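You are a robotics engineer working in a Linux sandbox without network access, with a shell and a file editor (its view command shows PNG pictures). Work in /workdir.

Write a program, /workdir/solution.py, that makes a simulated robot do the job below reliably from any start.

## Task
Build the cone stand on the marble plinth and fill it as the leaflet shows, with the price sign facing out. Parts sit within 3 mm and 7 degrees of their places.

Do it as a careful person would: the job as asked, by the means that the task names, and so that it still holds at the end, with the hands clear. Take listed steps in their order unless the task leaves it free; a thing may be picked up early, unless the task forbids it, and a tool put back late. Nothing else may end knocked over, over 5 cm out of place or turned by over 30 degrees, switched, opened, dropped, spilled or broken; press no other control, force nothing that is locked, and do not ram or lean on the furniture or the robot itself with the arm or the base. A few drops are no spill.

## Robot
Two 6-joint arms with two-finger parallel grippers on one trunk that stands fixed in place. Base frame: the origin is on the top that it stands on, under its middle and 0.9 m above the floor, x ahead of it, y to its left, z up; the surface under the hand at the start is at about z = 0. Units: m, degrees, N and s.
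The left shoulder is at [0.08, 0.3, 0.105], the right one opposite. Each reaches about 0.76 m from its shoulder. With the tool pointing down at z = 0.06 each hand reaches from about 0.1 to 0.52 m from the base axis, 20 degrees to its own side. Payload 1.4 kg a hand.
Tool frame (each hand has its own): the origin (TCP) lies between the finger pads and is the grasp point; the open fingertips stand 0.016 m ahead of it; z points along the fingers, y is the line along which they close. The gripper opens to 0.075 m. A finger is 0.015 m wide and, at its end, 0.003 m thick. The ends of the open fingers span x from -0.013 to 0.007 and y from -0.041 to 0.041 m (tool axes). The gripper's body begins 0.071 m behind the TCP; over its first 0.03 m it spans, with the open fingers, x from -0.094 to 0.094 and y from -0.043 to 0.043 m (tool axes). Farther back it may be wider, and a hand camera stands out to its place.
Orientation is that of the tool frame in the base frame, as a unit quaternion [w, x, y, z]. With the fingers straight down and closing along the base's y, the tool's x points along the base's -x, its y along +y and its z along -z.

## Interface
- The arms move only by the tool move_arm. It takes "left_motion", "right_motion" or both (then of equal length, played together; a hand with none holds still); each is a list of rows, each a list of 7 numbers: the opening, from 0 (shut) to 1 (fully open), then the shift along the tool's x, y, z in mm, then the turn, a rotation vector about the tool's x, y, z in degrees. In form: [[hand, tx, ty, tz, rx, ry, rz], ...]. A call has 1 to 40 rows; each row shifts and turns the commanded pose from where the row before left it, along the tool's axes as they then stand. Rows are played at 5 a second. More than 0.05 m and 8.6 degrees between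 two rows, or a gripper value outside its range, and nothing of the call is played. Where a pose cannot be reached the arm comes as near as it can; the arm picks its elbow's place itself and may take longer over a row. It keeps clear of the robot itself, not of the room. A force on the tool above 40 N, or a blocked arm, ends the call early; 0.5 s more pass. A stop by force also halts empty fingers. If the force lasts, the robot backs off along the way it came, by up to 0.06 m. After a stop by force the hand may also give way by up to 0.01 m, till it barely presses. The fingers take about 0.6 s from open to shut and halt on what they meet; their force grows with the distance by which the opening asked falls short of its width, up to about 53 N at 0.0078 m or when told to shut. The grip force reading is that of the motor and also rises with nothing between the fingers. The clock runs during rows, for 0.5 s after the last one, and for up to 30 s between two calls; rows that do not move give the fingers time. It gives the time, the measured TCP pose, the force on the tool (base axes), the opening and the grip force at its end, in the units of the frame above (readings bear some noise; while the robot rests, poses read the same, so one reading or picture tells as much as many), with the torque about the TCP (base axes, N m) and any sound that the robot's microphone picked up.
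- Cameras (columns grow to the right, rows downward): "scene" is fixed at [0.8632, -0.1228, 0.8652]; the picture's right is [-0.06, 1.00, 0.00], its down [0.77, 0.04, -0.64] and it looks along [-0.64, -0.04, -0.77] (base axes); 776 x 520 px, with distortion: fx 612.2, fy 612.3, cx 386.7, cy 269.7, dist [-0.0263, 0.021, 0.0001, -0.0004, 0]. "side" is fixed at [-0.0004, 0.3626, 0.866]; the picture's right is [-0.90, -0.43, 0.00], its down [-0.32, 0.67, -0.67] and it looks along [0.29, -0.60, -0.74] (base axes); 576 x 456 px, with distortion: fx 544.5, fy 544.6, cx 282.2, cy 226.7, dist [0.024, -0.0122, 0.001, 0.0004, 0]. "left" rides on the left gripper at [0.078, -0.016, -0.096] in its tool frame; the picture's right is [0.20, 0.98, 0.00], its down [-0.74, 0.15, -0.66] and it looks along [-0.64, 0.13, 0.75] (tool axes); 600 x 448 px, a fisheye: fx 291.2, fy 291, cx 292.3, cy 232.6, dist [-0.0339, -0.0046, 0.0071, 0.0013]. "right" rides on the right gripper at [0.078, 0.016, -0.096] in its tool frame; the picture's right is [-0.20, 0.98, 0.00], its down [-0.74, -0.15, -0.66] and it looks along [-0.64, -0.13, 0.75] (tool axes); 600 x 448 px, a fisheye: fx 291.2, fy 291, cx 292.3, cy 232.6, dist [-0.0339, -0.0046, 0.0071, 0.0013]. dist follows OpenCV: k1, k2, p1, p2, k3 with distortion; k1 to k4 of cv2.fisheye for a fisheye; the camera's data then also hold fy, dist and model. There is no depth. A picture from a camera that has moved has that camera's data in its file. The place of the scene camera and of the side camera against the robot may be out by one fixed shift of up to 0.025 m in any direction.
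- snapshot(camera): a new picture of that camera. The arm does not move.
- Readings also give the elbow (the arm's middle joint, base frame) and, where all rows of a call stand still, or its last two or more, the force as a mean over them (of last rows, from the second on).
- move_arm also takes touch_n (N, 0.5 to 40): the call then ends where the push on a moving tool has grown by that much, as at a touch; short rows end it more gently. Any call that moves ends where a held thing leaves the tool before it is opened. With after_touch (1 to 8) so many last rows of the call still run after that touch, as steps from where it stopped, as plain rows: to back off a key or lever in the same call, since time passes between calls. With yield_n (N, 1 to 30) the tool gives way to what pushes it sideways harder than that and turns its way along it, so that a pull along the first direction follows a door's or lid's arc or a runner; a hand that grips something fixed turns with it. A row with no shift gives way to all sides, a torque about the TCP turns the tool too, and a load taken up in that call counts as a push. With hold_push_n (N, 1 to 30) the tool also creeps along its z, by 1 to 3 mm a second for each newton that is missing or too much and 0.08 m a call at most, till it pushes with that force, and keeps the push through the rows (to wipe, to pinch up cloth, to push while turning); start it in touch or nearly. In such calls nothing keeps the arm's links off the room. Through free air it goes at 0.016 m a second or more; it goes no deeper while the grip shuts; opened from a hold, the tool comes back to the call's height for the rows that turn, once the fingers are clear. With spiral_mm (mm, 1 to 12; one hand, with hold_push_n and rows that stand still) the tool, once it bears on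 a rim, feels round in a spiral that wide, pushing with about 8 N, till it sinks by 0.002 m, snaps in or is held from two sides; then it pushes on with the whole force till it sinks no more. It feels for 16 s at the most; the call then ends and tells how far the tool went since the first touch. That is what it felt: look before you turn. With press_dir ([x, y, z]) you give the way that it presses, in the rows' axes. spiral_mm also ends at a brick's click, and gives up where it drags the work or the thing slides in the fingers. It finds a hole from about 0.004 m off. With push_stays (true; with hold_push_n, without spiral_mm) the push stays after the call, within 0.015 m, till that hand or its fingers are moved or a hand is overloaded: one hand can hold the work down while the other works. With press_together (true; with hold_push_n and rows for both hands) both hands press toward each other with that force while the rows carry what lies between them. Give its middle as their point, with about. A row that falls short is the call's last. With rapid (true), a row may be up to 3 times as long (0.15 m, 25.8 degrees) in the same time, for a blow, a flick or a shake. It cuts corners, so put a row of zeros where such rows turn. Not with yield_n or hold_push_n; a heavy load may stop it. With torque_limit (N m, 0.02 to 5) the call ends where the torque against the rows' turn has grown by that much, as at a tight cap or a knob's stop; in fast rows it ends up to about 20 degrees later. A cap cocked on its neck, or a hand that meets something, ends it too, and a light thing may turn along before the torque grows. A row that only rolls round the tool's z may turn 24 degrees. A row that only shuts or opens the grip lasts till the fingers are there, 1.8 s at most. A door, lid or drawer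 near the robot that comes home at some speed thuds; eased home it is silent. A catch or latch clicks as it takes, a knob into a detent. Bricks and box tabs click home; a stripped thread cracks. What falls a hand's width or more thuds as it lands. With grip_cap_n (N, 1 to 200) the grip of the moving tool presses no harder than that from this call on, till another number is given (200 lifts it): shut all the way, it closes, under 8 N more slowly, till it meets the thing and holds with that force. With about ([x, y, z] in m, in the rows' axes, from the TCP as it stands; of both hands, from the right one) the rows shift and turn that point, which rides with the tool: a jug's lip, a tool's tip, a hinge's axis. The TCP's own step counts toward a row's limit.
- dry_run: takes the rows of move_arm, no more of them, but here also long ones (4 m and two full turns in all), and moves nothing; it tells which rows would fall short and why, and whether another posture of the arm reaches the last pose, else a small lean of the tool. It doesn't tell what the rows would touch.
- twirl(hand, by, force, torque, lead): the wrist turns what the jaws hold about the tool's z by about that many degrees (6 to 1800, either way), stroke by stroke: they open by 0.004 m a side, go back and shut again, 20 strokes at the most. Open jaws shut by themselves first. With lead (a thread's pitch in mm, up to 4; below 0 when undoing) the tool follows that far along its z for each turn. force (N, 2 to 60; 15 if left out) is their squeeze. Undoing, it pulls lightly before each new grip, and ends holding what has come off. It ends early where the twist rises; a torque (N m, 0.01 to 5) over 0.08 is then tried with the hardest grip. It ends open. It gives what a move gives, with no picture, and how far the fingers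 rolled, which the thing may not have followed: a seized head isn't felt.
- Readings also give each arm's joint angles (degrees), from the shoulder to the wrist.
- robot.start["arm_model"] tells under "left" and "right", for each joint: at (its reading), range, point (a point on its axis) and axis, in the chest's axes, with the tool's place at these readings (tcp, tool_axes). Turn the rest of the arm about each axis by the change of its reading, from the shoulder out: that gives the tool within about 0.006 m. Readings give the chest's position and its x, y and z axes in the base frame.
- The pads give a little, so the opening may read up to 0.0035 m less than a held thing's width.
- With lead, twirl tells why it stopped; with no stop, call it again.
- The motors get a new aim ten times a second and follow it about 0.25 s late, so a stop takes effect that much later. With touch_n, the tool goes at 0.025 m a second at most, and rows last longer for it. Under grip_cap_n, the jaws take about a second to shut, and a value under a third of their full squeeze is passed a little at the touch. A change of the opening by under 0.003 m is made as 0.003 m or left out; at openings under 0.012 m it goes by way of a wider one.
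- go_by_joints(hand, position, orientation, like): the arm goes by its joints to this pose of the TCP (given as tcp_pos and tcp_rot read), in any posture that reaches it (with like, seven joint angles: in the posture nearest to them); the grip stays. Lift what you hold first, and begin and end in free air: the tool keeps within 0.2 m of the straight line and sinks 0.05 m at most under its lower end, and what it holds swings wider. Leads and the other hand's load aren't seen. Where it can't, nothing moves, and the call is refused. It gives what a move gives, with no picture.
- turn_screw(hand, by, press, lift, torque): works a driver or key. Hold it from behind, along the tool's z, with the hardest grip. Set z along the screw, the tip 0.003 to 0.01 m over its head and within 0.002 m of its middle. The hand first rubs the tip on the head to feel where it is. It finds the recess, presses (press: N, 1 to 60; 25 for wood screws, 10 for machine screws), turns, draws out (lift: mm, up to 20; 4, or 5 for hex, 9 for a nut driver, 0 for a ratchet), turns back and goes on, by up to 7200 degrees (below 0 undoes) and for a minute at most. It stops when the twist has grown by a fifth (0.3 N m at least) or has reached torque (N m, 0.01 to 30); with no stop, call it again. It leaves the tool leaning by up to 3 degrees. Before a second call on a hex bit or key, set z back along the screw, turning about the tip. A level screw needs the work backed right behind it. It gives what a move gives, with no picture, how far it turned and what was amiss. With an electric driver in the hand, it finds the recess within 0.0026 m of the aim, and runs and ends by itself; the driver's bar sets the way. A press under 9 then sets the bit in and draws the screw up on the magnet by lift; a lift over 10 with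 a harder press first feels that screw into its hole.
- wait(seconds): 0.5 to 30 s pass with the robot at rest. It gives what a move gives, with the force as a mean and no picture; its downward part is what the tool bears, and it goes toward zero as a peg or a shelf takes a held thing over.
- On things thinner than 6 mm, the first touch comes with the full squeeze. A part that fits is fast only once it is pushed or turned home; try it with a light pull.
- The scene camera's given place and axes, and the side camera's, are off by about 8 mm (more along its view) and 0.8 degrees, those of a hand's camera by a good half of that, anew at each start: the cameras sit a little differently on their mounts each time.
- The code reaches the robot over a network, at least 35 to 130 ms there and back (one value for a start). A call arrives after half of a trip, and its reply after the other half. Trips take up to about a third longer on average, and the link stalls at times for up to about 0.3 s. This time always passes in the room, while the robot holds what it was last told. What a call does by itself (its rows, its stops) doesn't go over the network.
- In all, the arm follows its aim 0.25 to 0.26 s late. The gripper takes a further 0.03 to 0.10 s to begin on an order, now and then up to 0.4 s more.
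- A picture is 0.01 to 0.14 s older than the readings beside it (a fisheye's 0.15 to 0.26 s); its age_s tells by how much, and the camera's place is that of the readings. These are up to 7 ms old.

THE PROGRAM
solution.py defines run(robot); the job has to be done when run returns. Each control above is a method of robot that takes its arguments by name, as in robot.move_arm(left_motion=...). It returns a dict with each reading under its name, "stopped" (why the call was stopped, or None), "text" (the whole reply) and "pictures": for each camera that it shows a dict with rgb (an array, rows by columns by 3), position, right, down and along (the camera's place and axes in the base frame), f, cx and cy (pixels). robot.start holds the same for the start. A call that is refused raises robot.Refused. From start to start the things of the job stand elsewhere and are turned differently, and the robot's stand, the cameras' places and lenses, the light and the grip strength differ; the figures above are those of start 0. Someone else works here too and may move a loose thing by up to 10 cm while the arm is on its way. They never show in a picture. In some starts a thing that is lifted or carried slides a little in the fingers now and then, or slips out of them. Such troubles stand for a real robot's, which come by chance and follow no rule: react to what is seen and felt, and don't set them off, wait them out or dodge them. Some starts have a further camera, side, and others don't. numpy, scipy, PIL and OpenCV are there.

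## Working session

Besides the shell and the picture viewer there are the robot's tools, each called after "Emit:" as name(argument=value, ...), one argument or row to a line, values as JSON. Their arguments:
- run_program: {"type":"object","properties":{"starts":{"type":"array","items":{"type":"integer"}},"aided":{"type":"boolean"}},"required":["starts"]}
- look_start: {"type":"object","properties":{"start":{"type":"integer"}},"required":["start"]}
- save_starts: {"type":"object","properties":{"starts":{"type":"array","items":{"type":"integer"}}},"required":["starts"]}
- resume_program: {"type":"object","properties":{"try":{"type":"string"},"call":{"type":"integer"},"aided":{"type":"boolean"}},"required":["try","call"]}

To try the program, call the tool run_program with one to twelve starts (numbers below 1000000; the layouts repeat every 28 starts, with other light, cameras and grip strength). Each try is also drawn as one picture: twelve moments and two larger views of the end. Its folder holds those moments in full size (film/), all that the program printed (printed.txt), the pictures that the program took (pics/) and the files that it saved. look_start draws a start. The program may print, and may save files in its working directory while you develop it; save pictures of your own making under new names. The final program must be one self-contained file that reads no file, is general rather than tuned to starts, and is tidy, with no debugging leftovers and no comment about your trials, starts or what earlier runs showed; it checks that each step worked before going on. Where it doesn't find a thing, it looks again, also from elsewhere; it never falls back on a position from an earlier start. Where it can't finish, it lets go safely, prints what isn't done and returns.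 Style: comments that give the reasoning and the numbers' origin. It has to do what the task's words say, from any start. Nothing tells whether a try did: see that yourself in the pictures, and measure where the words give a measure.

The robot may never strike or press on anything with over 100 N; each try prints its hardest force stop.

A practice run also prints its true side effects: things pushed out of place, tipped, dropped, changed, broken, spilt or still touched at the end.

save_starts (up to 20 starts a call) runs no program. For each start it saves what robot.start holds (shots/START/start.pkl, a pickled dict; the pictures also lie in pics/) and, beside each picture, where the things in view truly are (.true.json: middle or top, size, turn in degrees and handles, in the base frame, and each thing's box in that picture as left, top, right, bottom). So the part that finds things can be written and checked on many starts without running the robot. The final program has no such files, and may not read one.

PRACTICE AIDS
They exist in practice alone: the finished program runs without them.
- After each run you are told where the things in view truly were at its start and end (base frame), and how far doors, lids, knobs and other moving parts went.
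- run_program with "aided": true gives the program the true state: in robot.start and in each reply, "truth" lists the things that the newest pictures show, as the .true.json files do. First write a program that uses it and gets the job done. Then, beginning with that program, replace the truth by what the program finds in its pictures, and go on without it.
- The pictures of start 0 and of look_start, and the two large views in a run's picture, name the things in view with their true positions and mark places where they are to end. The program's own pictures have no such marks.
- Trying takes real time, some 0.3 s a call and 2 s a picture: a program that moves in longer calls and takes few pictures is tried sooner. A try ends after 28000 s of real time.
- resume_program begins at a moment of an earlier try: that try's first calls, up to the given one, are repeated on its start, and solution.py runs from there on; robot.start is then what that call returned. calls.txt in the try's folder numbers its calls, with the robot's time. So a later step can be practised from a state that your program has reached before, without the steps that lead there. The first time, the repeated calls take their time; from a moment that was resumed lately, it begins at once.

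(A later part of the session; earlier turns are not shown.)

Emit:
run_program(
  starts=[2240,2241,2245,2249,2251,2253,2254,2260],
)

```text
start 2240: the program ran to its end; ended at 1016 s after 360 calls; force stops 0; side effects: none; picture: runs/018_start2240/film.png
truly, at the start (base frame, m): marble plinth middle [0.265, -0.119, 0.011], turned -13.0 degrees; pink upright middle [0.203, -0.527, 0.054], turned -2.0 degrees; pink upright middle [0.293, -0.531, 0.054], turned -2.0 degrees; white holed shelf middle [0.288, -0.41, 0.028], turned -3.0 degrees; price sign middle [0.383, -0.535, 0.036], turned -93.0 degrees; red snack cone middle [0.357, 0.244, 0.027], turned -139.0 degrees; yellow snack cone middle [0.322, 0.045, 0.027], turned 119.0 degrees; green snack cone middle [0.478, 0.083, 0.027], turned -173.0 degrees; water bottle cap middle [0.382, 0.312, 0.007], turned -90.0 degrees; wooden cone board middle [0.447, 0.159, 0.03], turned -92.0 degrees; wooden parts board middle [0.286, -0.46, 0.012], turned -92.0 degrees; water bottle middle [0.678, 0.204, 0.106], turned -98.0 degrees; purple mug middle [0.622, -0.598, 0.046], turned -33.0 degrees
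truly, at the end (base frame, m): marble plinth middle [0.265, -0.119, 0.011], turned -13.0 degrees; pink upright middle [0.38, -0.133, 0.052], turned 77.0 degrees; pink upright middle [0.157, -0.079, 0.052], turned 77.0 degrees; white holed shelf middle [0.268, -0.106, 0.082], turned -13.0 degrees; price sign middle [0.256, -0.158, 0.034], turned -14.0 degrees; red snack cone middle [0.202, -0.091, 0.075], turned 146.0 degrees; yellow snack cone middle [0.267, -0.106, 0.075], turned -14.0 degrees; green snack cone middle [0.334, -0.121, 0.075], turned 122.0 degrees; wooden parts board middle [0.286, -0.46, 0.012], turned -92.0 degrees; water bottle cap middle [0.382, 0.312, 0.007], turned -90.0 degrees
57.0 grip 53
#320 901s plan price sign 0.1 right direct 0s
#320 901s PLACE price sign goal [ 252.3 -155.4   34.4] release 0
#323 913s look r pl+84/93(2) prsi+85/107(3) | slid [ 0.5 -0.2 -0.   0.2 -0.7  0.6] sd [0.3 0.7 0.3 0.9 0.3 0.7] at [ 0.5  0.7 30.4 -0.5 -0.2  0. ]
#324 913s look r pl+86/95(0) prsi+95/108(1) | slid [ 0.4 -0.2 -0.   0.3 -0.7  0.8] sd [0.2 0.5 0.2 0.7 0.2 0.6] at [ 0.4  0.7 30.4 -0.5 -0.2  0.2]
#324 913s WATCH
#327 929s look l pl+66/76(6) prsi+21/32(1) | slid [ 0.4 -0.5  0.1  0.  -1.1  0.9] sd [0.4 0.6 0.3 1.2 0.8 1.2] at [ 0.1  0.5 30.2 -0.9 -0.6  0.2]
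#331 933s look r pl+80/93(2) prsi+90/108(0) | slid [ 0.5 -0.4  0.   0.2 -1.1  1.2] sd [0.3 0.5 0.2 0.8 0.3 0.8] at [-0.7  0.5 15.4 -0.1  0.1  0.6]
#332 933s look l pl+59/69(0) prsi+21/29(1) | slid [ 0.5 -0.4  0.1  0.2 -1.1  1.2] sd [0.3 0.5 0.2 0.8 0.3 0.8] at [-0.6  0.4 15.5 -0.2  0.1  0.7]
#335 936s look r pl+83/93(1) prsi+94/108(0) | slid [ 0.4 -0.4  0.2  0.3 -0.9  1.3] sd [0.2 0.4 0.2 0.6 0.2 0.6] at [-0.2  0.3 17.5  0.4 -0.   0.2]
#336 936s look l pl+62/74(1) prsi+24/28(2) | slid [ 0.4 -0.4  0.3  0.3 -1.   1.3] sd [0.2 0.4 0.2 0.7 0.2 0.6] at [-0.2  0.2 17.6  0.3 -0.   0.2]
#341 943s   inserted to 0.8
#342 943s look r pl+49/57(1) prsi+83/90(1) | slid [ 0.5 -0.4 -0.2  0.4 -1.5  1.3] sd [0.3 0.7 0.3 1.4 0.2 0.6] at [ 0.4  0.9 -0.  -0.3  0.2 -0.5]
#343 943s look l pl+52/65(0) prsi?11/13(2) | slid [ 0.5 -0.4 -0.2  0.4 -1.5  1.3] sd [0.3 0.7 0.3 1.4 0.2 0.6] at [ 0.4  0.9 -0.  -0.3  0.2 -0.5]
#348 962s look r pl+88/91(1) prsi+97/105(0)
#351 975s look r pl+72/78(2) prsi+97/102(4)
#351 975s sits price sign True [ 0.3  0.4 -0.3 -0.8  0.  -0.4]
#351 975s REVIEW
#353 983s look r pl+68/80(3)
#355 989s look r pl+77/83(2)
#358 1004s look r pl+63/70(3)
The stand is built and filled.
right [-4.17, -1.38, -2.59, -0.09, -1.1, 0.9] [0.63, 0.09, -0.11, -0.81, -0.04, 2.51] [0.0, 0.07, 0.0, 0.41, 0.66, 0.0] [-0.0, -0.0, -0.0, -0.0, 0.0, 0.0] [-2.96, -3.9, 4.72, 0.75, -0.33, 0.03]
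left [5.63, 0.09, -3.31, 0.29, -0.96, 0.78] [0.54, 0.34, 0.3, 4.39, -0.17, -0.08] [0.0, 0.02, 0.1, 0.37, 0.27, 0.0] [0.0, 0.0, -0.0, 0.0, 0.0, 0.0] [4.22, -5.41, -3.24, -0.12, -0.16, -0.11]
   pl [ 260.6 -116.6    0.2] pabo [ 289.5 -457.9   -0.1] cobo [436.1 166.5  -0. ] le [ 530.2 -236.3   -0. ] sh [ 263.4 -103.1   82.2] fiup [152.8 -79.9  51.7] seup [ 376.4 -127.    52. ] prsi [ 252.7 -155.3   33.9] reco [196.9 -89.8  72.7] yeco [ 262.1 -103.3   72.9] grco [ 329.3 -117.2   72.7] boca [367.1 318.3  -0. ]
real 1610 s, cpu 88 s

start 2241: the program ran to its end; ended at 1128 s after 383 calls; force stops 0; side effects: none; picture: runs/018_start2241/film.png
truly, at the start (base frame, m): marble plinth middle [0.283, -0.149, 0.011], turned -95.0 degrees; pink upright middle [0.195, -0.51, 0.054], turned -2.0 degrees; pink upright middle [0.285, -0.513, 0.054], turned -2.0 degrees; white holed shelf middle [0.279, -0.392, 0.028], turned -2.0 degrees; price sign middle [0.375, -0.516, 0.036], turned -92.0 degrees; red snack cone middle [0.436, 0.051, 0.027], turned 43.0 degrees; yellow snack cone middle [0.36, 0.276, 0.027], turned 67.0 degrees; green snack cone middle [0.293, 0.049, 0.027], turned 80.0 degrees; water bottle cap middle [0.382, 0.312, 0.007], turned -90.0 degrees; leaflet middle [0.52, -0.225, 0.133], turned -92.0 degrees; wooden cone board middle [0.386, 0.154, 0.03], turned -92.0 degrees; wooden parts board middle [0.277, -0.443, 0.012], turned -92.0 degrees; water bottle middle [0.678, 0.204, 0.106], turned -98.0 degrees; small black dish middle [0.755, -0.375, 0.015], turned -90.0 degrees; empty flavouring bottle middle [0.776, -0.352, 0.029], turned -90.0 degrees
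truly, at the end (base frame, m): marble plinth middle [0.283, -0.149, 0.011], turned -95.0 degrees; pink upright middle [0.287, -0.265, 0.052], turned -5.0 degrees; pink upright middle [0.307, -0.036, 0.052], turned -5.0 degrees; white holed shelf middle [0.296, -0.15, 0.082], turned 85.0 degrees; price sign middle [0.244, -0.145, 0.034], turned -95.0 degrees; red snack cone middle [0.303, -0.084, 0.075], turned 11.0 degrees; yellow snack cone middle [0.296, -0.15, 0.075], turned 55.0 degrees; green snack cone middle [0.291, -0.22, 0.075], turned 130.0 degrees; wooden parts board middle [0.277, -0.443, 0.012], turned -92.0 degrees
ok r prsi+92/107(7)
#337 975s look r prsi+87/106(0)
#340 978s look r prsi+92/106(3)
#343 983s look r prsi+90/104(9) local [10.1 -0.2 13.1] | slid [ 0. -0.  0.  0. -0. -0.] sd [0.6 1.  0.5 0.9 0.4 1. ]
#343 983s   held gap 56.9 grip 57
#343 983s plan price sign 0.1 right direct 0s
#343 983s PLACE price sign goal [ 243.8 -150.4   34.5] release 0
#347 1010s look r pl+95/99(1) prsi+83/106(3) | slid [-0.9  0.1  0.9 -0.4  2.5 -0.3] sd [0.3 0.7 0.3 0.9 0.3 0.9] at [-0.3 -2.1 28.2  2.5 -0.1 -0.2]
#349 1012s look r pl+94/99(1) prsi+90/106(3) | slid [-1.   0.1  1.  -0.9  2.6 -0.8] sd [0.2 0.6 0.3 0.7 0.2 0.8] at [-0.5  0.  28.8  0.1  0.2 -0.5]
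#349 1012s WATCH
#353 1033s look l pl+77/89(1) prsi+68/76(9) | slid [-0.4  0.1  0.8  0.6  0.7  1.1] sd [0.5 0.5 0.4 0.7 0.6 0.6] at [-0.8  0.4 29.8 -1.7  0.1  1.7]
#356 1036s look r pl+86/96(1) prsi+90/107(5) yeco?32/55(0)>34/54(5) | slid [-0.9  0.2  0.9  0.8  1.4  1. ] sd [0.3 0.5 0.3 0.6 0.3 0.5] at [ 0.6  0.3 16.6  0.5 -0.1 -0.2]
#357 1036s look l pl+60/79(1) prsi+55/68(2) | slid [-0.7  0.2  0.7  0.9  1.1  1.1] sd [0.3 0.4 0.3 0.6 0.3 0.4] at [ 0.6  0.5 16.6  0.1 -0.1 -0. ]
#362 1044s   inserted to -0.1
#363 1044s look r pl+71/73(0) prsi+83/89(2) yeco?26/51(0)>26/53(1) | slid [-1.4  0.2  0.9  0.9  1.5  1.2] sd [0.3 0.7 0.3 1.4 0.2 0.4] at [ 0.2  0.3 -0.4  0.9 -0.2  0.2]
#364 1044s look l pl+53/69(0) prsi+38/46(2) | slid [-1.1  0.3  0.6  1.   1.3  1.3] sd [0.3 0.4 0.3 1.2 0.2 0.4] at [ 0.2  0.8 -0.6  0.7 -0.2  0.3]
#370 1068s look r pl+86/89(0) prsi+98/107(1)
#373 1080s look r pl+38/55(11) prsi+99/111(11)
#373 1080s sits price sign True [ 0.2  0.8 -0.5 -0.1 -0.2 -0.1]
#373 1080s REVIEW
#376 1094s look r pl+62/76(2)
#379 1106s look r pl+91/100(1)
#381 1114s look r pl+69/85(1)
The stand is built and filled.
right [-4.08, -2.91, -1.07, -0.18, -1.48, -0.45] [-0.31, 0.62, 0.25, -0.75, -0.59, -2.42] [0.0, 0.05, -0.0, 0.44, 0.63, 0.0] [0.0, -0.0, 0.0, 0.0, 0.0, 0.0] [-1.91, -0.0, -8.38, -0.39, 0.26, 0.1]
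left [0.85, 0.79, -0.32, 0.17, -1.73, -0.1] [-0.07, 0.98, 0.23, -1.73, -2.14, 0.61] [0.0, 0.02, 0.02, 0.29, 0.73, 0.0] [0.0, -0.0, 0.0, -0.0, 0.0, 0.0] [-0.24, 5.91, -10.95, -0.37, -0.0, -0.05]
   pl [ 283.3 -154.4    0.3] pabo [ 272.5 -448.8   -0.2] cobo [391.  147.6  -0.1] le [ 518.8 -233.8    0. ] sh [ 296.5 -156.1   82.3] fiup [307.9 -41.5  50.3] seup [ 285.7 -270.3   51.7] prsi [ 243.5 -149.9   34.2] reco [303.9 -89.6  72.8] yeco [ 295.9 -155.8   72.9] grco [ 290.2 -224.9   72.8] boca [390.  305.4  -0. ]
real 1899 s, cpu 93 s

start 2245: the program ran to its end; ended at 1404 s after 452 calls; force stops 0; side effects: none; picture: runs/018_start2245/film.png
truly, at the start (base frame, m): marble plinth middle [0.211, -0.15, 0.011], turned -94.0 degrees; pink upright middle [0.191, -0.521, 0.054], turned -4.0 degrees; pink upright middle [0.281, -0.527, 0.054], turned -4.0 degrees; white holed shelf middle [0.28, -0.406, 0.028], turned -4.0 degrees; price sign middle [0.371, -0.533, 0.036], turned -94.0 degrees; red snack cone middle [0.279, 0.099, 0.027], turned 88.0 degrees; yellow snack cone middle [0.353, 0.229, 0.027], turned -95.0 degrees; green snack cone middle [0.471, 0.052, 0.027], turned -166.0 degrees; water bottle cap middle [0.382, 0.312, 0.007], turned -90.0 degrees; leaflet middle [0.527, -0.248, 0.133], turned -94.0 degrees; wooden cone board middle [0.393, 0.14, 0.03], turned -89.0 degrees; wooden parts board middle [0.276, -0.456, 0.012], turned -94.0 degrees; water bottle middle [0.678, 0.204, 0.106], turned -98.0 degrees; zested lime middle [0.73, -0.36, 0.027], turned -159.0 degrees; small black dish middle [0.755, -0.375, 0.015], turned -90.0 degrees; purple mug middle [0.661, -0.579, 0.046], turned 18.0 degrees
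truly, at the end (base frame, m): marble plinth middle [0.211, -0.15, 0.011], turned -94.0 degrees; pink upright middle [0.218, -0.266, 0.052], turned -4.0 degrees; pink upright middle [0.233, -0.036, 0.052], turned -4.0 degrees; white holed shelf middle [0.226, -0.151, 0.082], turned 86.0 degrees; price sign middle [0.172, -0.147, 0.034], turned -95.0 degrees; red snack cone middle [0.231, -0.085, 0.075], turned -34.0 degrees; yellow snack cone middle [0.224, -0.152, 0.075], turned 71.0 degrees; green snack cone middle [0.22, -0.219, 0.075], turned 101.0 degrees; wooden parts board middle [0.276, -0.456, 0.012], turned -94.0 degrees; water bottle cap middle [0.382, 0.312, 0.007], turned -90.0 degrees
price sign 1.8 right direct 0s
#409 1248s PLACE price sign goal [ 173.7 -142.3   34.5] release 7
#414 1277s look r pl+97/98(5) prsi+97/108(4) | slid [ 1.1 -0.2 -0.9 -0.2 -0.9  0.3] sd [0.3 0.7 0.4 0.7 0.3 0.7] at [-0.2 -2.  29.6 -1.4 -0.2  0.4]
#416 1279s look r pl+97/99(2) prsi+96/109(1) | slid [ 1.3 -0.2 -1.1 -0.2 -1.   0.4] sd [0.2 0.6 0.4 0.5 0.3 0.7] at [ 1.   0.3 28.  -0.3 -0.4 -0.2]
#416 1279s WATCH
#419 1296s look l pl+76/84(1) prsi+61/64(3) | slid [ 0.7  0.1 -0.3  0.1 -0.9  1. ] sd [0.5 0.4 0.5 0.7 0.7 0.5] at [ 1.5 -0.8 28.3 -0.3 -0.4  0.5]
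#423 1300s look r pl+91/92(3) prsi+86/108(4) | slid [ 0.6  0.1 -0.6  0.2 -1.5  0.9] sd [0.3 0.4 0.3 0.5 0.4 0.5] at [ 0.9 -1.3 15.1 -0.7 -0.3 -0.2]
#424 1300s look l pl+63/75(1) prsi+57/64(2) | slid [ 0.5  0.1 -0.5  0.3 -1.1  1. ] sd [0.3 0.3 0.3 0.5 0.3 0.4] at [ 1.  -1.3 15.1 -0.3 -0.3  0. ]
#427 1304s look r pl+91/94(0) prsi+92/109(2) | slid [ 0.6 -0.  -0.4  0.4 -1.   1.1] sd [0.2 0.3 0.3 0.5 0.3 0.4] at [ 0.1 -0.2 16.8  0.2 -0.2 -0. ]
#428 1304s look l pl+61/74(1) prsi+54/63(1) | slid [ 0.5  0.  -0.4  0.5 -1.1  1.2] sd [0.2 0.3 0.3 0.5 0.3 0.3] at [ 0.1 -0.4 16.8  0.1 -0.2  0.1]
#432 1310s   inserted to 6.2
#433 1310s look r pl+86/86(0) prsi+77/94(2) | slid [ 1.2 -0.  -0.9  0.5 -1.5  1.2] sd [0.3 0.6 0.4 1.  0.2 0.3] at [ 0.   0.9  5.3 -0.2 -0.1 -0.3]
#434 1310s look l pl+62/71(0) prsi+47/49(1) | slid [ 0.9 -0.  -0.5  0.5 -1.7  1.2] sd [0.3 0.3 0.3 0.8 0.2 0.3] at [ 0.1  0.4  5.6 -0.4 -0.1 -0.3]
#439 1330s look r pl+93/101(3) prsi+103/108(1)
#442 1347s look r pl+44/51(5) prsi+104/109(7)
#442 1347s sits price sign True [-0.1 -0.1 -0.5 -1.3 -0.8 -1.2]
#442 1347s REVIEW
#445 1366s look r pl+96/105(2)
#447 1374s look r pl+55/65(3)
#449 1384s look r pl+72/80(2)
The stand is built and filled.
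right [-9.15, 1.18, 0.75, 0.03, -0.93, 1.07] [0.74, -0.15, 0.42, -3.79, -0.42, -0.38] [0.0, 0.08, -0.09, 0.44, 1.09, 0.0] [0.0, 0.0, -0.0, 0.0, 0.0, -0.0] [-0.16, -7.22, -1.98, -0.21, 0.59, 0.21]
left [2.34, 1.95, -2.76, 0.18, -0.98, 1.09] [0.76, 0.65, -0.43, 3.13, -0.87, -3.05] [0.0, 0.04, 0.06, 0.51, 0.76, 0.0] [0.0, 0.0, -0.0, -0.0, 0.0, -0.0] [1.93, -4.89, 5.48, 0.24, -0.02, -0.16]
   pl [ 214.  -143.8    0.3] pabo [ 287.8 -449.2   -0.2] cobo [388.1 151.9  -0.1] le [ 532.3 -232.8    0. ] sh [ 228.1 -144.6   82.2] fiup [232.6 -29.2  52.3] seup [ 223.9 -259.3   52. ] prsi [ 173.8 -141.7   34.3] reco [231.6 -77.6  72.5] yeco [ 227.  -144.9   72.7] grco [ 225.  -212.3   72.4] boca [372.4 323.7  -0. ]
real 2236 s, cpu 131 s

start 2249: the program ran to its end; ended at 1154 s after 401 calls; force stops 0; side effects: none; picture: runs/018_start2249/film.png
truly, at the start (base frame, m): marble plinth middle [0.27, -0.095, 0.011], turned 169.0 degrees; pink upright middle [0.212, -0.545, 0.054], turned -2.0 degrees; pink upright middle [0.302, -0.548, 0.054], turned -2.0 degrees; white holed shelf middle [0.297, -0.428, 0.028], turned -2.0 degrees; price sign middle [0.392, -0.552, 0.036], turned -92.0 degrees; red snack cone middle [0.294, 0.069, 0.027], turned -128.0 degrees; yellow snack cone middle [0.49, 0.032, 0.027], turned 177.0 degrees; green snack cone middle [0.41, 0.255, 0.027], turned 71.0 degrees; water bottle cap middle [0.382, 0.312, 0.007], turned -90.0 degrees; wooden cone board middle [0.384, 0.148, 0.03], turned -95.0 degrees; wooden parts board middle [0.295, -0.478, 0.012], turned -92.0 degrees; water bottle middle [0.678, 0.204, 0.106], turned -98.0 degrees; purple mug middle [0.637, -0.622, 0.046], turned -4.0 degrees
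truly, at the end (base frame, m): marble plinth middle [0.27, -0.095, 0.011], turned 169.0 degrees; pink upright middle [0.154, -0.087, 0.052], turned 79.0 degrees; pink upright middle [0.38, -0.13, 0.052], turned 79.0 degrees; white holed shelf middle [0.268, -0.108, 0.082], turned -11.0 degrees; price sign middle [0.277, -0.055, 0.034], turned 170.0 degrees; red snack cone middle [0.334, -0.12, 0.075], turned 170.0 degrees; yellow snack cone middle [0.268, -0.109, 0.075], turned 49.0 degrees; green snack cone middle [0.199, -0.096, 0.075], turned 34.0 degrees; wooden parts board middle [0.295, -0.478, 0.012], turned -92.0 degrees; water bottle cap middle [0.382, 0.312, 0.007], turned -90.0 degrees
7(65344)
#352 996s look r prsi+44/51(1)>35/57(89415)
#355 999s look r prsi+56/60(1)>51/78(97612)
#358 1003s look r prsi+55/58(0)>38/63(32670) local [ 0.2  0.  19.6] | slid [-0.  0.  0. -0.  0. -0.] sd [1.2 0.8 0.8 0.5 0.8 0.6]
#358 1003s   held gap 56.6 grip 60
#358 1003s plan price sign 0.7 right direct 0s
#358 1003s PLACE price sign goal [276.1 -53.4  34.5] release 0
#362 1025s look r pl+16/24(0) prsi?0/7(-1) | slid [-0.  0.  0. -0. -0. -0.] sd [0.4 1.1 1.2 2.2 0.8 0.6] at [-2.   0.  30.6 -0.7  0.2  0.1]
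#364 1026s look r pl+17/23(0) prsi?0/9(-1) | slid [-0.  0. -0. -0.  0. -0.] sd [0.4 1.1 1.2 2.2 0.8 0.6] at [ 0.8  0.  28.9 -0.3 -0.1  0.1]
#364 1026s WATCH
#368 1052s look l pl+93/102(1) prsi+74/91(3)>49/71(29205) | slid [-0.5 -0.3  1.1 -0.6 -1.4 -0.6] sd [0.6 0.7 0.4 1.1 0.6 0.7] at [ 1.5  1.6 28.7  1.4  0.4 -0.7]
#375 1060s look r pl+13/20(1) prsi?0/0(-1) | slid [-0.5 -0.3  1.1 -0.6 -1.4 -0.6] sd [0.6 0.8 0.6 1.2 0.6 0.7] at [ 0.4 -0.7 18.1 -0.2 -0.1  0.1]
#376 1060s look l pl+82/95(1) prsi+82/93(1)>60/70(46914) | slid [-0.8 -0.4  0.8 -0.4 -1.2 -0.4] sd [0.5 0.7 0.4 0.9 0.5 0.5] at [ 0.5 -0.4 17.7 -0.4 -0.3  0.3]
#381 1067s   inserted to 0.0
#382 1067s look r pl?0/4(-1) prsi?0/0(-1) | slid [-0.8 -0.4  0.8 -0.4 -1.2 -0.4] sd [1.  1.5 1.1 1.9 0.6 0.9] at [-0.1 -0.3  0.1 -0.   0.  -0.1]
#383 1067s look l pl+66/81(2) prsi+60/67(1)>53/63(31393) | slid [-0.7 -0.3  0.6 -0.4 -0.9 -0.6] sd [0.8 1.  0.6 1.4 0.5 0.6] at [-0.6 -0.2 -0.1 -0.4  0.  -0.6]
#388 1090s look r pl+18/26(1) prsi?0/3(-1)
#390 1096s look r pl+53/66(1) prsi+96/101(0)>87/107(59033)
#390 1096s sits price sign True [-0.6 -0.3 -0.3  0.2  0.1  0.2]
#390 1096s REVIEW
#393 1114s look r pl+47/54(1)
#396 1126s look r pl+86/89(2)
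#399 1141s look r pl+49/52(1)
The stand is built and filled.
right [-2.79, -0.43, -0.17, 0.04, -1.15, 0.48] [0.34, 0.46, 0.23, -0.96, -1.3, -2.63] [0.0, 0.04, -0.01, 0.52, 0.48, 0.0] [-0.0, 0.0, -0.0, -0.0, -0.0, -0.0] [-1.22, 2.14, 3.23, -0.47, 0.06, 0.24]
left [0.29, 0.35, -1.85, 0.02, -1.5, 0.26] [0.18, 0.85, -0.13, 0.89, 0.15, -0.51] [0.0, 0.04, 0.08, 0.43, 0.96, 0.0] [-0.0, 0.0, 0.0, 0.0, 0.0, 0.0] [-3.61, 0.23, -3.23, -0.46, -0.02, 0.26]
   pl [268.8 -92.8   0.2] pabo [ 297.2 -476.9   -0.1] cobo [382.1 151.6  -0.1] le [ 540.6 -258.2   -0. ] sh [ 266.8 -106.3   82.4] fiup [ 379.7 -126.8   52.1] seup [152.9 -86.3  50.4] prsi [276.5 -53.3  34.4] reco [ 333.7 -117.9   72.9] yeco [ 267.4 -107.1   72.6] grco [198.2 -94.7  72.5] boca [378.2 315.5  -0. ]
real 1862 s, cpu 107 s

start 2251: the program ran to its end; ended at 1163 s after 383 calls; force stops 0; side effects: none; picture: runs/018_start2251/film.png
truly, at the start (base frame, m): marble plinth middle [0.216, -0.12, 0.011], turned -1.0 degrees; pink upright middle [0.214, -0.532, 0.054], turned -3.0 degrees; pink upright middle [0.304, -0.537, 0.054], turned -3.0 degrees; white holed shelf middle [0.3, -0.416, 0.028], turned -3.0 degrees; price sign middle [0.394, -0.541, 0.036], turned -93.0 degrees; red snack cone middle [0.26, 0.104, 0.027], turned 27.0 degrees; yellow snack cone middle [0.455, 0.059, 0.027], turned 159.0 degrees; green snack cone middle [0.388, 0.249, 0.027], turned -116.0 degrees; water bottle cap middle [0.382, 0.312, 0.007], turned -90.0 degrees; wooden cone board middle [0.396, 0.15, 0.03], turned -90.0 degrees; wooden parts board middle [0.297, -0.466, 0.012], turned -93.0 degrees; water bottle middle [0.678, 0.204, 0.106], turned -98.0 degrees; purple mug middle [0.589,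 -0.573, 0.046], turned 4.0 degrees
truly, at the end (base frame, m): marble plinth middle [0.216, -0.12, 0.011], turned -1.0 degrees; pink upright middle [0.101, -0.105, 0.052], turned 89.0 degrees; pink upright middle [0.331, -0.108, 0.052], turned 90.0 degrees; white holed shelf middle [0.216, -0.106, 0.082], turned -1.0 degrees; price sign middle [0.215, -0.16, 0.034], turned -1.0 degrees; red snack cone middle [0.147, -0.106, 0.075], turned 134.0 degrees; yellow snack cone middle [0.217, -0.107, 0.075], turned 2.0 degrees; green snack cone middle [0.284, -0.107, 0.075], turned -149.0 degrees; wooden parts board middle [0.297, -0.466, 0.012], turned -93.0 degrees; water bottle cap middle [0.382, 0.312, 0.007], turned -90.0 degrees
0.7 -0.  -0.7] lift 28
#333 1011s look r prsi+95/106(4)
#336 1014s look r prsi+93/106(1)
#342 1020s look r prsi+87/106(1)
#345 1024s look r prsi+94/104(2) local [ 9.  -0.1 14. ] | slid [-0.  0. -0.  0.  0.  0.] sd [0.7 1.1 0.6 0.8 0.4 0.9]
#345 1024s   held gap 57.0 grip 58
#345 1024s plan price sign 0.2 right direct 0s
#345 1024s PLACE price sign goal [ 211.2 -160.8   34.5] release 0
#348 1039s look r pl+87/97(0) prsi+97/104(0) | slid [ 0.1 -0.   0.2 -0.1 -0.6 -0.1] sd [0.3 0.8 0.3 1.  0.3 0.7] at [ 1.1 -3.5 29.3 -0.7 -0.4 -0.6]
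#351 1041s look r pl+95/104(2) prsi+93/104(0) | slid [ 0.2 -0.   0.2 -0.2 -0.7 -0.1] sd [0.2 0.6 0.2 0.7 0.2 0.7] at [-0.8  1.4 30.1  0.1 -0.1  0.2]
#351 1041s WATCH
#354 1057s look l pl+49/53(2) prsi+30/33(2) | slid [ 0.2 -0.   0.4  0.1 -1.6 -0. ] sd [0.6 0.4 0.6 0.8 1.  0.6] at [-0.8  0.9 30.  -0.8  0.2  0.6]
#356 1059s look r pl+89/95(1) prsi+99/105(0) | slid [ 0.1 -0.   0.4  0.1 -1.3 -0.1] sd [0.3 0.4 0.3 0.7 0.3 0.5] at [-0.4  0.  17.5  0.3 -0.3 -0.2]
#357 1059s look l pl+50/51(1) prsi+28/29(1) | slid [ 0.1 -0.   0.4  0.1 -1.5 -0.1] sd [0.3 0.3 0.3 0.6 0.3 0.4] at [-0.4  0.  17.5  0.1 -0.3 -0.1]
#362 1067s   inserted to 0.1
#363 1067s look r pl+36/42(0) prsi+78/84(2) | slid [-0.4 -0.2  0.8 -0.  -0.6  0.1] sd [0.3 0.7 0.3 1.5 0.2 0.4] at [-0.  -0.2  0.1  1.2 -0.2 -0.1]
#364 1067s look l pl+48/51(1) prsi+27/28(1) | slid [-0.3 -0.2  0.7 -0.1 -1.4  0. ] sd [0.3 0.4 0.3 1.  0.2 0.4] at [-0.1 -0.3  0.   0.4 -0.2 -0.2]
#369 1086s look r pl+81/85(2) prsi+93/105(0)
#372 1097s look r pl+35/59(2) prsi+112/118(3)
#372 1097s sits price sign True [-0.4 -0.1 -0.  -0.5 -0.2 -0.9]
#372 1097s REVIEW
#375 1115s look r pl+90/92(0)
#378 1131s look r pl+50/62(1)
#381 1149s look r pl+91/107(1)
The stand is built and filled.
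right [-1.87, -1.32, -1.61, -0.26, -1.22, 0.03] [0.02, 0.46, 0.3, 0.19, 0.94, 3.0] [0.0, 0.03, -0.01, 0.45, 0.52, 0.0] [-0.0, 0.0, -0.0, -0.0, 0.0, -0.0] [0.54, -2.15, -15.86, -0.14, -0.29, -0.25]
left [-7.64, 0.92, -0.86, -0.01, -1.5, 0.06] [0.04, 0.72, 0.21, -0.57, 0.26, 2.47] [0.0, 0.04, 0.04, 0.39, 0.83, 0.0] [0.0, -0.0, -0.0, -0.0, 0.0, 0.0] [3.21, 0.89, -2.25, -0.25, 0.26, -0.15]
   pl [ 211.3 -121.2    0.2] pabo [ 294.4 -467.7   -0.1] cobo [391.2 149.3  -0.1] le [ 540.9 -252.9   -0. ] sh [ 211.2 -107.3   82.4] fiup [ 326.5 -107.8   52.3] seup [  97.  -106.4   50.2] prsi [ 211.  -161.3   34.1] reco [ 142.2 -106.8   72.1] yeco [ 211.8 -107.8   72.2] grco [ 279.2 -106.8   72.5] boca [375.9 313.3  -0. ]
real 1887 s, cpu 90 s

start 2253: the program ran to its end; ended at 1167 s after 412 calls; force stops 0; side effects: none; picture: runs/018_start2253/film.png
truly, at the start (base frame, m): marble plinth middle [0.271, -0.113, 0.011], turned -25.0 degrees; pink upright middle [0.225, -0.497, 0.054], turned 0.0 degrees; pink upright middle [0.315, -0.497, 0.054], turned 0.0 degrees; white holed shelf middle [0.305, -0.377, 0.028], turned 0.0 degrees; price sign middle [0.405, -0.496, 0.036], turned -90.0 degrees; red snack cone middle [0.543, 0.082, 0.027], turned 70.0 degrees; yellow snack cone middle [0.344, 0.285, 0.027], turned 39.0 degrees; green snack cone middle [0.4, 0.095, 0.027], turned 124.0 degrees; water bottle cap middle [0.382, 0.312, 0.007], turned -90.0 degrees; wooden cone board middle [0.403, 0.155, 0.03], turned -90.0 degrees; leaflet middle [0.54, -0.2, 0.133], turned -90.0 degrees; wooden parts board middle [0.305, -0.427, 0.012], turned -90.0 degrees; water bottle middle [0.678, 0.204, 0.106], turned -98.0 degrees; zested lime middle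 [0.73, -0.36, 0.027], turned -159.0 degrees; small black dish middle [0.755, -0.375, 0.015], turned -90.0 degrees; empty flavouring bottle middle [0.776, -0.352, 0.029], turned -90.0 degrees
truly, at the end (base frame, m): marble plinth middle [0.271, -0.113, 0.011], turned -25.0 degrees; pink upright middle [0.381, -0.149, 0.052], turned 65.0 degrees; pink upright middle [0.172, -0.051, 0.052], turned 65.0 degrees; white holed shelf middle [0.277, -0.1, 0.082], turned -25.0 degrees; price sign middle [0.253, -0.149, 0.034], turned -25.0 degrees; red snack cone middle [0.216, -0.072, 0.075], turned -25.0 degrees; yellow snack cone middle [0.277, -0.099, 0.075], turned -10.0 degrees; green snack cone middle [0.338, -0.13, 0.075], turned -41.0 degrees; wooden parts board middle [0.304, -0.427, 0.012], turned -90.0 degrees; water bottle cap middle [0.382, 0.312, 0.007], turned -90.0 degrees
truly, parts that move: gas lighter trigger slides from 0 (shut) to 6 (open) mm: -0 at the start, -0 to -0 on the way, -0 at the end
lan price sign 3.7 right direct 0s
#369 1050s PLACE price sign goal [ 241.3 -147.    34.5] release 7
#372 1066s look r pl+26/26(1) prsi+20/23(1) | slid [ 0.   0.  -0.2  0.  -0.9 -0.1] sd [0.9 0.4 1.2 0.4 1.4 0.7] at [ 0.6  0.1 28.7  0.3  0.8 -0.7]
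#373 1066s look r pl+27/27(0) prsi+20/23(0) | slid [ 0.1  0.  -0.3  0.1 -1.3 -0.1] sd [0.8 0.4 1.2 0.4 1.1 0.6] at [ 0.6  0.1 28.6  0.4  1.1 -0.7]
#373 1066s WATCH
#376 1082s look l pl+81/89(1) prsi+26/37(3) | slid [ 0.   0.  -0.2 -0.1 -0.4 -0.2] sd [0.5 0.6 0.4 1.  0.8 1.1] at [ 0.9 -0.  28.4  0.2  0.4 -0.7]
#381 1087s look r pl+21/23(2) prsi+22/23(0) | slid [ 0.3  0.1 -0.3 -0.  -0.5 -0.1] sd [0.5 0.5 0.5 0.5 0.7 0.7] at [-0.9 -0.8 15.8 -0.2  0.3  0.4]
#382 1087s look l pl+77/84(0) prsi+31/34(5) | slid [ 0.2  0.1 -0.  -0.2 -0.  -0.2] sd [0.3 0.4 0.4 0.5 0.5 0.7] at [-0.5 -0.8 16.2 -0.3 -0.2  0.3]
#389 1094s look r pl+18/22(0) prsi+21/23(0) | slid [ 0.2  0.1 -0.1 -0.1 -0.1 -0.2] sd [0.4 0.4 0.4 0.4 0.6 0.6] at [-0.5 -0.1 16.2  0.1  0.1  0.1]
#390 1094s look l pl+77/84(0) prsi+31/34(5) | slid [ 0.3  0.   0.  -0.2  0.1 -0.2] sd [0.3 0.4 0.3 0.4 0.5 0.6] at [ 0.  -0.1 16.3  0.  -0.2  0.1]
#394 1100s   inserted to 5.3
#395 1100s look r pl+14/21(0) prsi+21/22(0) | slid [ 0.2  0.1 -0.  -0.1 -0.  -0.2] sd [0.6 0.3 0.8 0.3 1.2 0.5] at [ 0.3  0.   4.8 -0.  -0.  -0. ]
#396 1100s look l pl+72/77(1) prsi+31/33(1) | slid [ 0.5  0.1 -0.4 -0.1 -0.3 -0.2] sd [0.3 0.3 0.4 0.3 0.8 0.5] at [ 0.5 -0.   4.4 -0.1  0.2 -0. ]
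#401 1119s look r pl+28/34(1) prsi+40/40(1)
#404 1131s look r pl+58/77(4) prsi+97/105(13)
#404 1131s sits price sign True [-0.1  0.2 -1.   0.3  1.1  0.5]
#404 1131s REVIEW
#406 1137s look r pl+68/80(4)
#409 1148s look r pl+92/101(3)
#411 1158s look r pl+59/65(4) reco?38/66(0)>41/62(11)
The stand is built and filled.
right [4.59, -0.09, -5.18, -0.09, -0.4, -0.6] [-0.42, -0.58, 0.09, 4.3, 2.41, -0.96] [0.0, 0.07, 0.01, 0.2, 0.6, 0.0] [0.0, 0.0, 0.0, -0.0, 0.0, 0.0] [-1.58, 6.41, 3.3, -0.09, 0.46, 0.56]
left [-9.87, 4.67, -1.5, 0.01, -0.96, 0.2] [0.14, 0.55, -0.48, 0.6, -0.9, 2.2] [0.0, 0.03, 0.09, 0.47, 0.74, 0.0] [0.0, -0.0, -0.0, 0.0, 0.0, -0.0] [1.0, 5.52, -2.54, -0.37, 0.07, 0.15]
   pl [ 258.3 -111.1    0.3] pabo [ 291.4 -426.3   -0.2] cobo [391.6 157.2  -0.1] le [ 527.2 -198.3   -0. ] sh [264.  -98.7  82.7] fiup [160.4 -50.3  51.2] seup [ 368.7 -147.4   50.3] prsi [ 240.8 -146.6   34.2] reco [202.8 -70.7  73. ] yeco [264.3 -97.4  73.4] grco [ 325.3 -128.9   73.1] boca [370.3 313.9  -0. ]
real 1938 s, cpu 117 s

start 2254: the program ran to its end; ended at 1088 s after 383 calls; force stops 0; side effects: none; picture: runs/018_start2254/film.png
truly, at the start (base frame, m): marble plinth middle [0.216, -0.107, 0.011], turned 2.0 degrees; pink upright middle [0.198, -0.529, 0.054], turned -5.0 degrees; pink upright middle [0.288, -0.537, 0.054], turned -5.0 degrees; white holed shelf middle [0.289, -0.416, 0.028], turned -5.0 degrees; price sign middle [0.377, -0.545, 0.036], turned -95.0 degrees; red snack cone middle [0.508, 0.235, 0.027], turned 91.0 degrees; yellow snack cone middle [0.286, 0.229, 0.027], turned 145.0 degrees; green snack cone middle [0.362, 0.081, 0.027], turned -26.0 degrees; water bottle cap middle [0.382, 0.312, 0.007], turned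 -90.0 degrees; leaflet middle [0.54, -0.264, 0.133], turned -95.0 degrees; wooden cone board middle [0.409, 0.137, 0.03], turned -94.0 degrees; wooden parts board middle [0.284, -0.466, 0.012], turned -95.0 degrees; water bottle middle [0.678, 0.204, 0.106], turned -98.0 degrees; small black dish middle [0.755, -0.375, 0.015], turned -90.0 degrees; empty flavouring bottle middle [0.776, -0.352, 0.029], turned -90.0 degrees
truly, at the end (base frame, m): marble plinth middle [0.216, -0.107, 0.011], turned 2.0 degrees; pink upright middle [0.33, -0.088, 0.052], turned 92.0 degrees; pink upright middle [0.101, -0.098, 0.052], turned 92.0 degrees; white holed shelf middle [0.216, -0.093, 0.082], turned 3.0 degrees; price sign middle [0.218, -0.147, 0.034], turned 2.0 degrees; red snack cone middle [0.148, -0.096, 0.075], turned -12.0 degrees; yellow snack cone middle [0.215, -0.094, 0.075], turned -28.0 degrees; green snack cone middle [0.283, -0.092, 0.075], turned -24.0 degrees; wooden parts board middle [0.284, -0.466, 0.012], turned -95.0 degrees; water bottle cap middle [0.382, 0.312, 0.007], turned -90.0 degrees
 grip 50
#343 974s plan price sign 0.1 right direct 0s
#343 974s PLACE price sign goal [ 213.4 -149.7   34.4] release 0
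#346 988s look r pl+86/96(2) prsi+95/109(6) | slid [ 1.7 -0.2 -0.9 -0.  -3.5  0.3] sd [0.3 0.7 0.3 0.9 0.3 0.8] at [ 2.4 -0.6 28.7 -3.9 -0.5 -0.4]
#348 990s look r pl+85/95(1) prsi+94/109(1) | slid [ 1.8 -0.3 -1.   0.  -3.5  0.4] sd [0.2 0.5 0.2 0.7 0.2 0.7] at [-1.3  1.8 29.4 -0.1  0.3  0.7]
#348 990s WATCH
#351 1005s look l pl+53/55(1) prsi+30/31(3) | slid [ 1.6 -0.1 -0.5  0.4 -3.8  0.7] sd [0.5 0.4 0.6 0.9 0.9 0.7] at [-1.4  1.  29.2 -0.3  0.4  1.2]
#354 1008s look r pl+81/92(1) prsi+77/111(4) | slid [ 1.4 -0.6 -0.5  0.3 -4.6  0.9] sd [0.3 0.4 0.3 0.8 0.3 0.5] at [-0.3 -0.9 17.2 -0.8 -0.4 -0.1]
#355 1008s look l pl+53/55(1) prsi+24/28(0) | slid [ 1.4 -0.6 -0.4  0.3 -4.5  0.9] sd [0.3 0.3 0.3 0.7 0.3 0.4] at [-0.3 -0.9 17.3 -0.7 -0.4 -0.1]
#358 1011s look r pl+80/92(1) prsi+74/107(0) | slid [ 1.4 -0.6 -0.4  0.3 -4.6  0.9] sd [0.2 0.3 0.2 0.7 0.2 0.4] at [ 0.1  0.7 16.4  0.1 -0.1  0.1]
#359 1011s look l pl+53/55(0) prsi+26/27(0) | slid [ 1.4 -0.6 -0.4  0.3 -4.6  0.9] sd [0.2 0.3 0.2 0.7 0.2 0.4] at [ 0.1  0.7 16.4  0.1 -0.1  0.1]
#364 1019s   inserted to 0.3
#365 1019s look r pl+36/42(0) prsi+67/69(0) | slid [ 1.5 -0.7 -0.6  0.3 -5.   1. ] sd [0.3 0.7 0.3 1.4 0.2 0.4] at [ 0.1  0.1 -0.1 -0.2 -0.1 -0.3]
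#366 1019s look l pl+56/61(1) prsi+21/24(0) | slid [ 1.3 -0.7 -0.3  0.3 -4.6  1. ] sd [0.3 0.6 0.3 1.3 0.2 0.3] at [ 0.1 -0.2  0.   0.2 -0.1 -0.3]
#371 1038s look r pl+84/87(2) prsi+97/104(0)
#373 1047s look r pl+53/59(2) prsi+104/110(2)
#373 1047s sits price sign True [ 0.1  0.2 -0.2 -0.4 -0.1 -0.2]
#373 1047s REVIEW
#375 1055s look r pl+69/80(1)
#378 1066s look r pl+60/85(2)
#381 1077s look r pl+74/81(0)
The stand is built and filled.
right [0.54, 0.27, -1.48, -0.11, -0.82, -0.07] [-0.05, -0.05, 0.36, 0.85, -0.07, 2.6] [0.0, 0.04, 0.03, 0.43, 0.67, 0.0] [0.0, -0.0, 0.0, 0.0, 0.0, 0.0] [-3.94, -2.43, 2.24, 0.03, 0.15, 0.14]
left [1.39, -0.51, -2.43, -0.04, -1.68, 0.08] [0.06, 1.07, -0.29, 1.75, 0.92, 5.35] [0.0, 0.03, 0.1, 0.42, 0.97, 0.0] [0.0, 0.0, -0.0, -0.0, 0.0, -0.0] [-0.97, 0.31, 1.07, 0.39, 0.43, 0.42]
   pl [ 211.6 -109.9    0.2] pabo [ 279.9 -469.6   -0.1] cobo [404.7 136.   -0.1] le [ 535.6 -265.4    0. ] sh [210.5 -96.3  82.3] fiup [  96.6 -101.3   50.8] seup [324.8 -91.6  50.7] prsi [ 213.3 -149.3   33.6] reco [143.3 -99.5  72.7] yeco [209.9 -96.6  73.1] grco [278.6 -94.3  72.6] boca [376.1 311.   -0. ]
real 1893 s, cpu 88 s

start 2260: the program ran to its end; ended at 1251 s after 443 calls; force stops 0; side effects: none; picture: runs/018_start2260/film.png
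truly, at the start (base frame, m): marble plinth middle [0.269, -0.136, 0.011], turned 177.0 degrees; pink upright middle [0.199, -0.524, 0.054], turned -4.0 degrees; pink upright middle [0.289, -0.531, 0.054], turned -4.0 degrees; white holed shelf middle [0.289, -0.411, 0.028], turned -4.0 degrees; price sign middle [0.379, -0.538, 0.036], turned -94.0 degrees; red snack cone middle [0.434, -0.016, 0.023], turned -6.0 degrees; yellow snack cone middle [0.277, -0.012, 0.027], turned 40.0 degrees; green snack cone middle [0.581, 0.146, 0.017], turned 127.0 degrees; water bottle cap middle [0.382, 0.312, 0.007], turned -90.0 degrees; leaflet middle [0.538, -0.255, 0.133], turned -94.0 degrees; wooden cone board middle [0.37, 0.133, 0.03], turned -81.0 degrees; wooden parts board middle [0.284, -0.461, 0.012], turned -94.0 degrees; water bottle middle [0.678, 0.204, 0.106], turned -98.0 degrees; zested lime middle [0.73, -0.36, 0.027], turned -159.0 degrees; small black dish middle [0.755, -0.375, 0.015], turned -90.0 degrees; empty flavouring bottle middle [0.776, -0.352, 0.029], turned -90.0 degrees
truly, at the end (base frame, m): marble plinth middle [0.269, -0.136, 0.011], turned 177.0 degrees; pink upright middle [0.384, -0.156, 0.052], turned 87.0 degrees; pink upright middle [0.154, -0.145, 0.052], turned 87.0 degrees; white holed shelf middle [0.269, -0.15, 0.082], turned -3.0 degrees; price sign middle [0.271, -0.096, 0.034], turned 177.0 degrees; red snack cone middle [0.336, -0.155, 0.075], turned 116.0 degrees; yellow snack cone middle [0.27, -0.15, 0.075], turned 120.0 degrees; green snack cone middle [0.201, -0.146, 0.075], turned 162.0 degrees; wooden parts board middle [0.284, -0.461, 0.012], turned -94.0 degrees; water bottle cap middle [0.382, 0.312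, 0.007], turned -90.0 degrees
 boca?15/37(1)>15/35(1)
#404 1109s look r prsi+41/71(16) boca?14/37(1)>14/36(1)
#407 1114s look r prsi+43/60(7) boca?19/39(1)>22/39(0) local [ 0.4 -0.1 21. ] | slid [-0.  0.  0. -0.  0.  0.] sd [1.  0.8 0.8 0.6 0.8 0.9]
#407 1114s   held gap 56.9 grip 58
#407 1114s plan price sign 0.6 right direct 0s
#407 1114s PLACE price sign goal [ 264.3 -100.1   34.5] release 7
#411 1137s look r pl?14/19(0) prsi?0/1(-1) | slid [ 0. -0.  0.  0. -0.  0.] sd [0.4 1.2 1.2 2.2 0.8 0.8] at [-2.2 -1.8 33.2 -0.7  0.6 -0.5]
#413 1138s look r pl+16/20(1) prsi?0/0(-1) | slid [ 0. -0. -0.  0. -0.  0.] sd [0.4 1.2 1.2 2.2 0.8 0.8] at [-0.3  0.6 28.9  0.2 -0.1 -0.1]
#413 1138s WATCH
#416 1158s look l pl+95/99(4) prsi+74/87(4) | slid [-1.6 -0.1  2.  -0.4  2.4 -0.6] sd [0.5 0.6 0.4 1.  0.6 0.6] at [ 0.   1.9 30.5 -2.1  0.1 -0.7]
#419 1162s look r pl?13/17(1) prsi?0/0(-1) | slid [-1.6 -0.1  2.  -0.4  2.4 -0.6] sd [0.6 0.7 0.5 1.1 0.6 0.6] at [ 0.1 -0.1 16.2  0.2 -0.1  0.1]
#420 1162s look l pl+83/89(0) prsi+55/69(2) | slid [-2.  -0.1  2.  -0.3  3.3 -0.6] sd [0.5 0.6 0.4 0.9 0.5 0.5] at [ 0.1 -0.  16.1 -0.7 -0.3  0.1]
#423 1167s   inserted to 6.3
#424 1167s look r pl?0/9(-1) prsi?0/0(-1) | slid [-2.  -0.1  2.  -0.3  3.3 -0.6] sd [0.6 1.  1.  1.9 0.6 0.5] at [-0.1  0.4  6.2 -0.  -0.1 -0.1]
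#425 1167s look l pl+77/85(1) prsi+45/49(0) | slid [-2.2 -0.1  2.  -0.2  3.9 -0.6] sd [0.6 0.7 0.6 1.5 0.5 0.5] at [-0.2  0.4  6.2 -0.7 -0.1 -0.1]
#431 1197s look r pl+19/26(0) prsi?0/1(-1)
#433 1204s look r pl+68/76(2) prsi+118/122(1)
#433 1204s sits price sign True [-0.9  0.2 -1.2  0.1 -0.3 -0.2]
#433 1204s REVIEW
#436 1219s look r pl+67/92(1)
#438 1230s look r pl+49/51(2) reco?26/54(2)>30/55(13) yeco+34/57(1)>41/57(16)
#441 1241s look r pl+66/91(1)
The stand is built and filled.
right [-3.67, 2.58, -1.01, 0.18, -0.33, 0.54] [0.38, -0.63, 0.35, 0.15, -3.1, 4.45] [0.0, 0.06, 0.01, 0.53, 0.69, 0.0] [0.0, -0.0, -0.0, -0.0, 0.0, 0.0] [-5.95, -2.16, 6.21, -0.52, -0.12, 0.55]
left [4.03, -3.72, -3.07, 0.28, -0.78, 0.17] [0.12, 0.25, -0.06, 2.74, 0.82, 4.41] [0.0, 0.04, 0.07, 0.38, 0.7, 0.0] [0.0, -0.0, -0.0, -0.0, 0.0, -0.0] [-1.48, 4.23, -1.47, 0.0, 0.05, 0.09]
   pl [ 262.7 -140.1    0.2] pabo [ 279.5 -464.8   -0.1] cobo [362.3 130.6  -0.1] le [ 531.5 -257.     0. ] sh [ 262.2 -154.3   82.4] fiup [ 146.7 -149.4   51. ] seup [ 377.  -158.9   52.8] prsi [264.7 -99.8  34.4] reco [ 329.6 -158.    73.1] yeco [ 263.1 -153.8   73. ] grco [ 194.4 -150.4   72.8] boca [ 189.7 -728.    -0. ]
real 2279 s, cpu 145 s
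```

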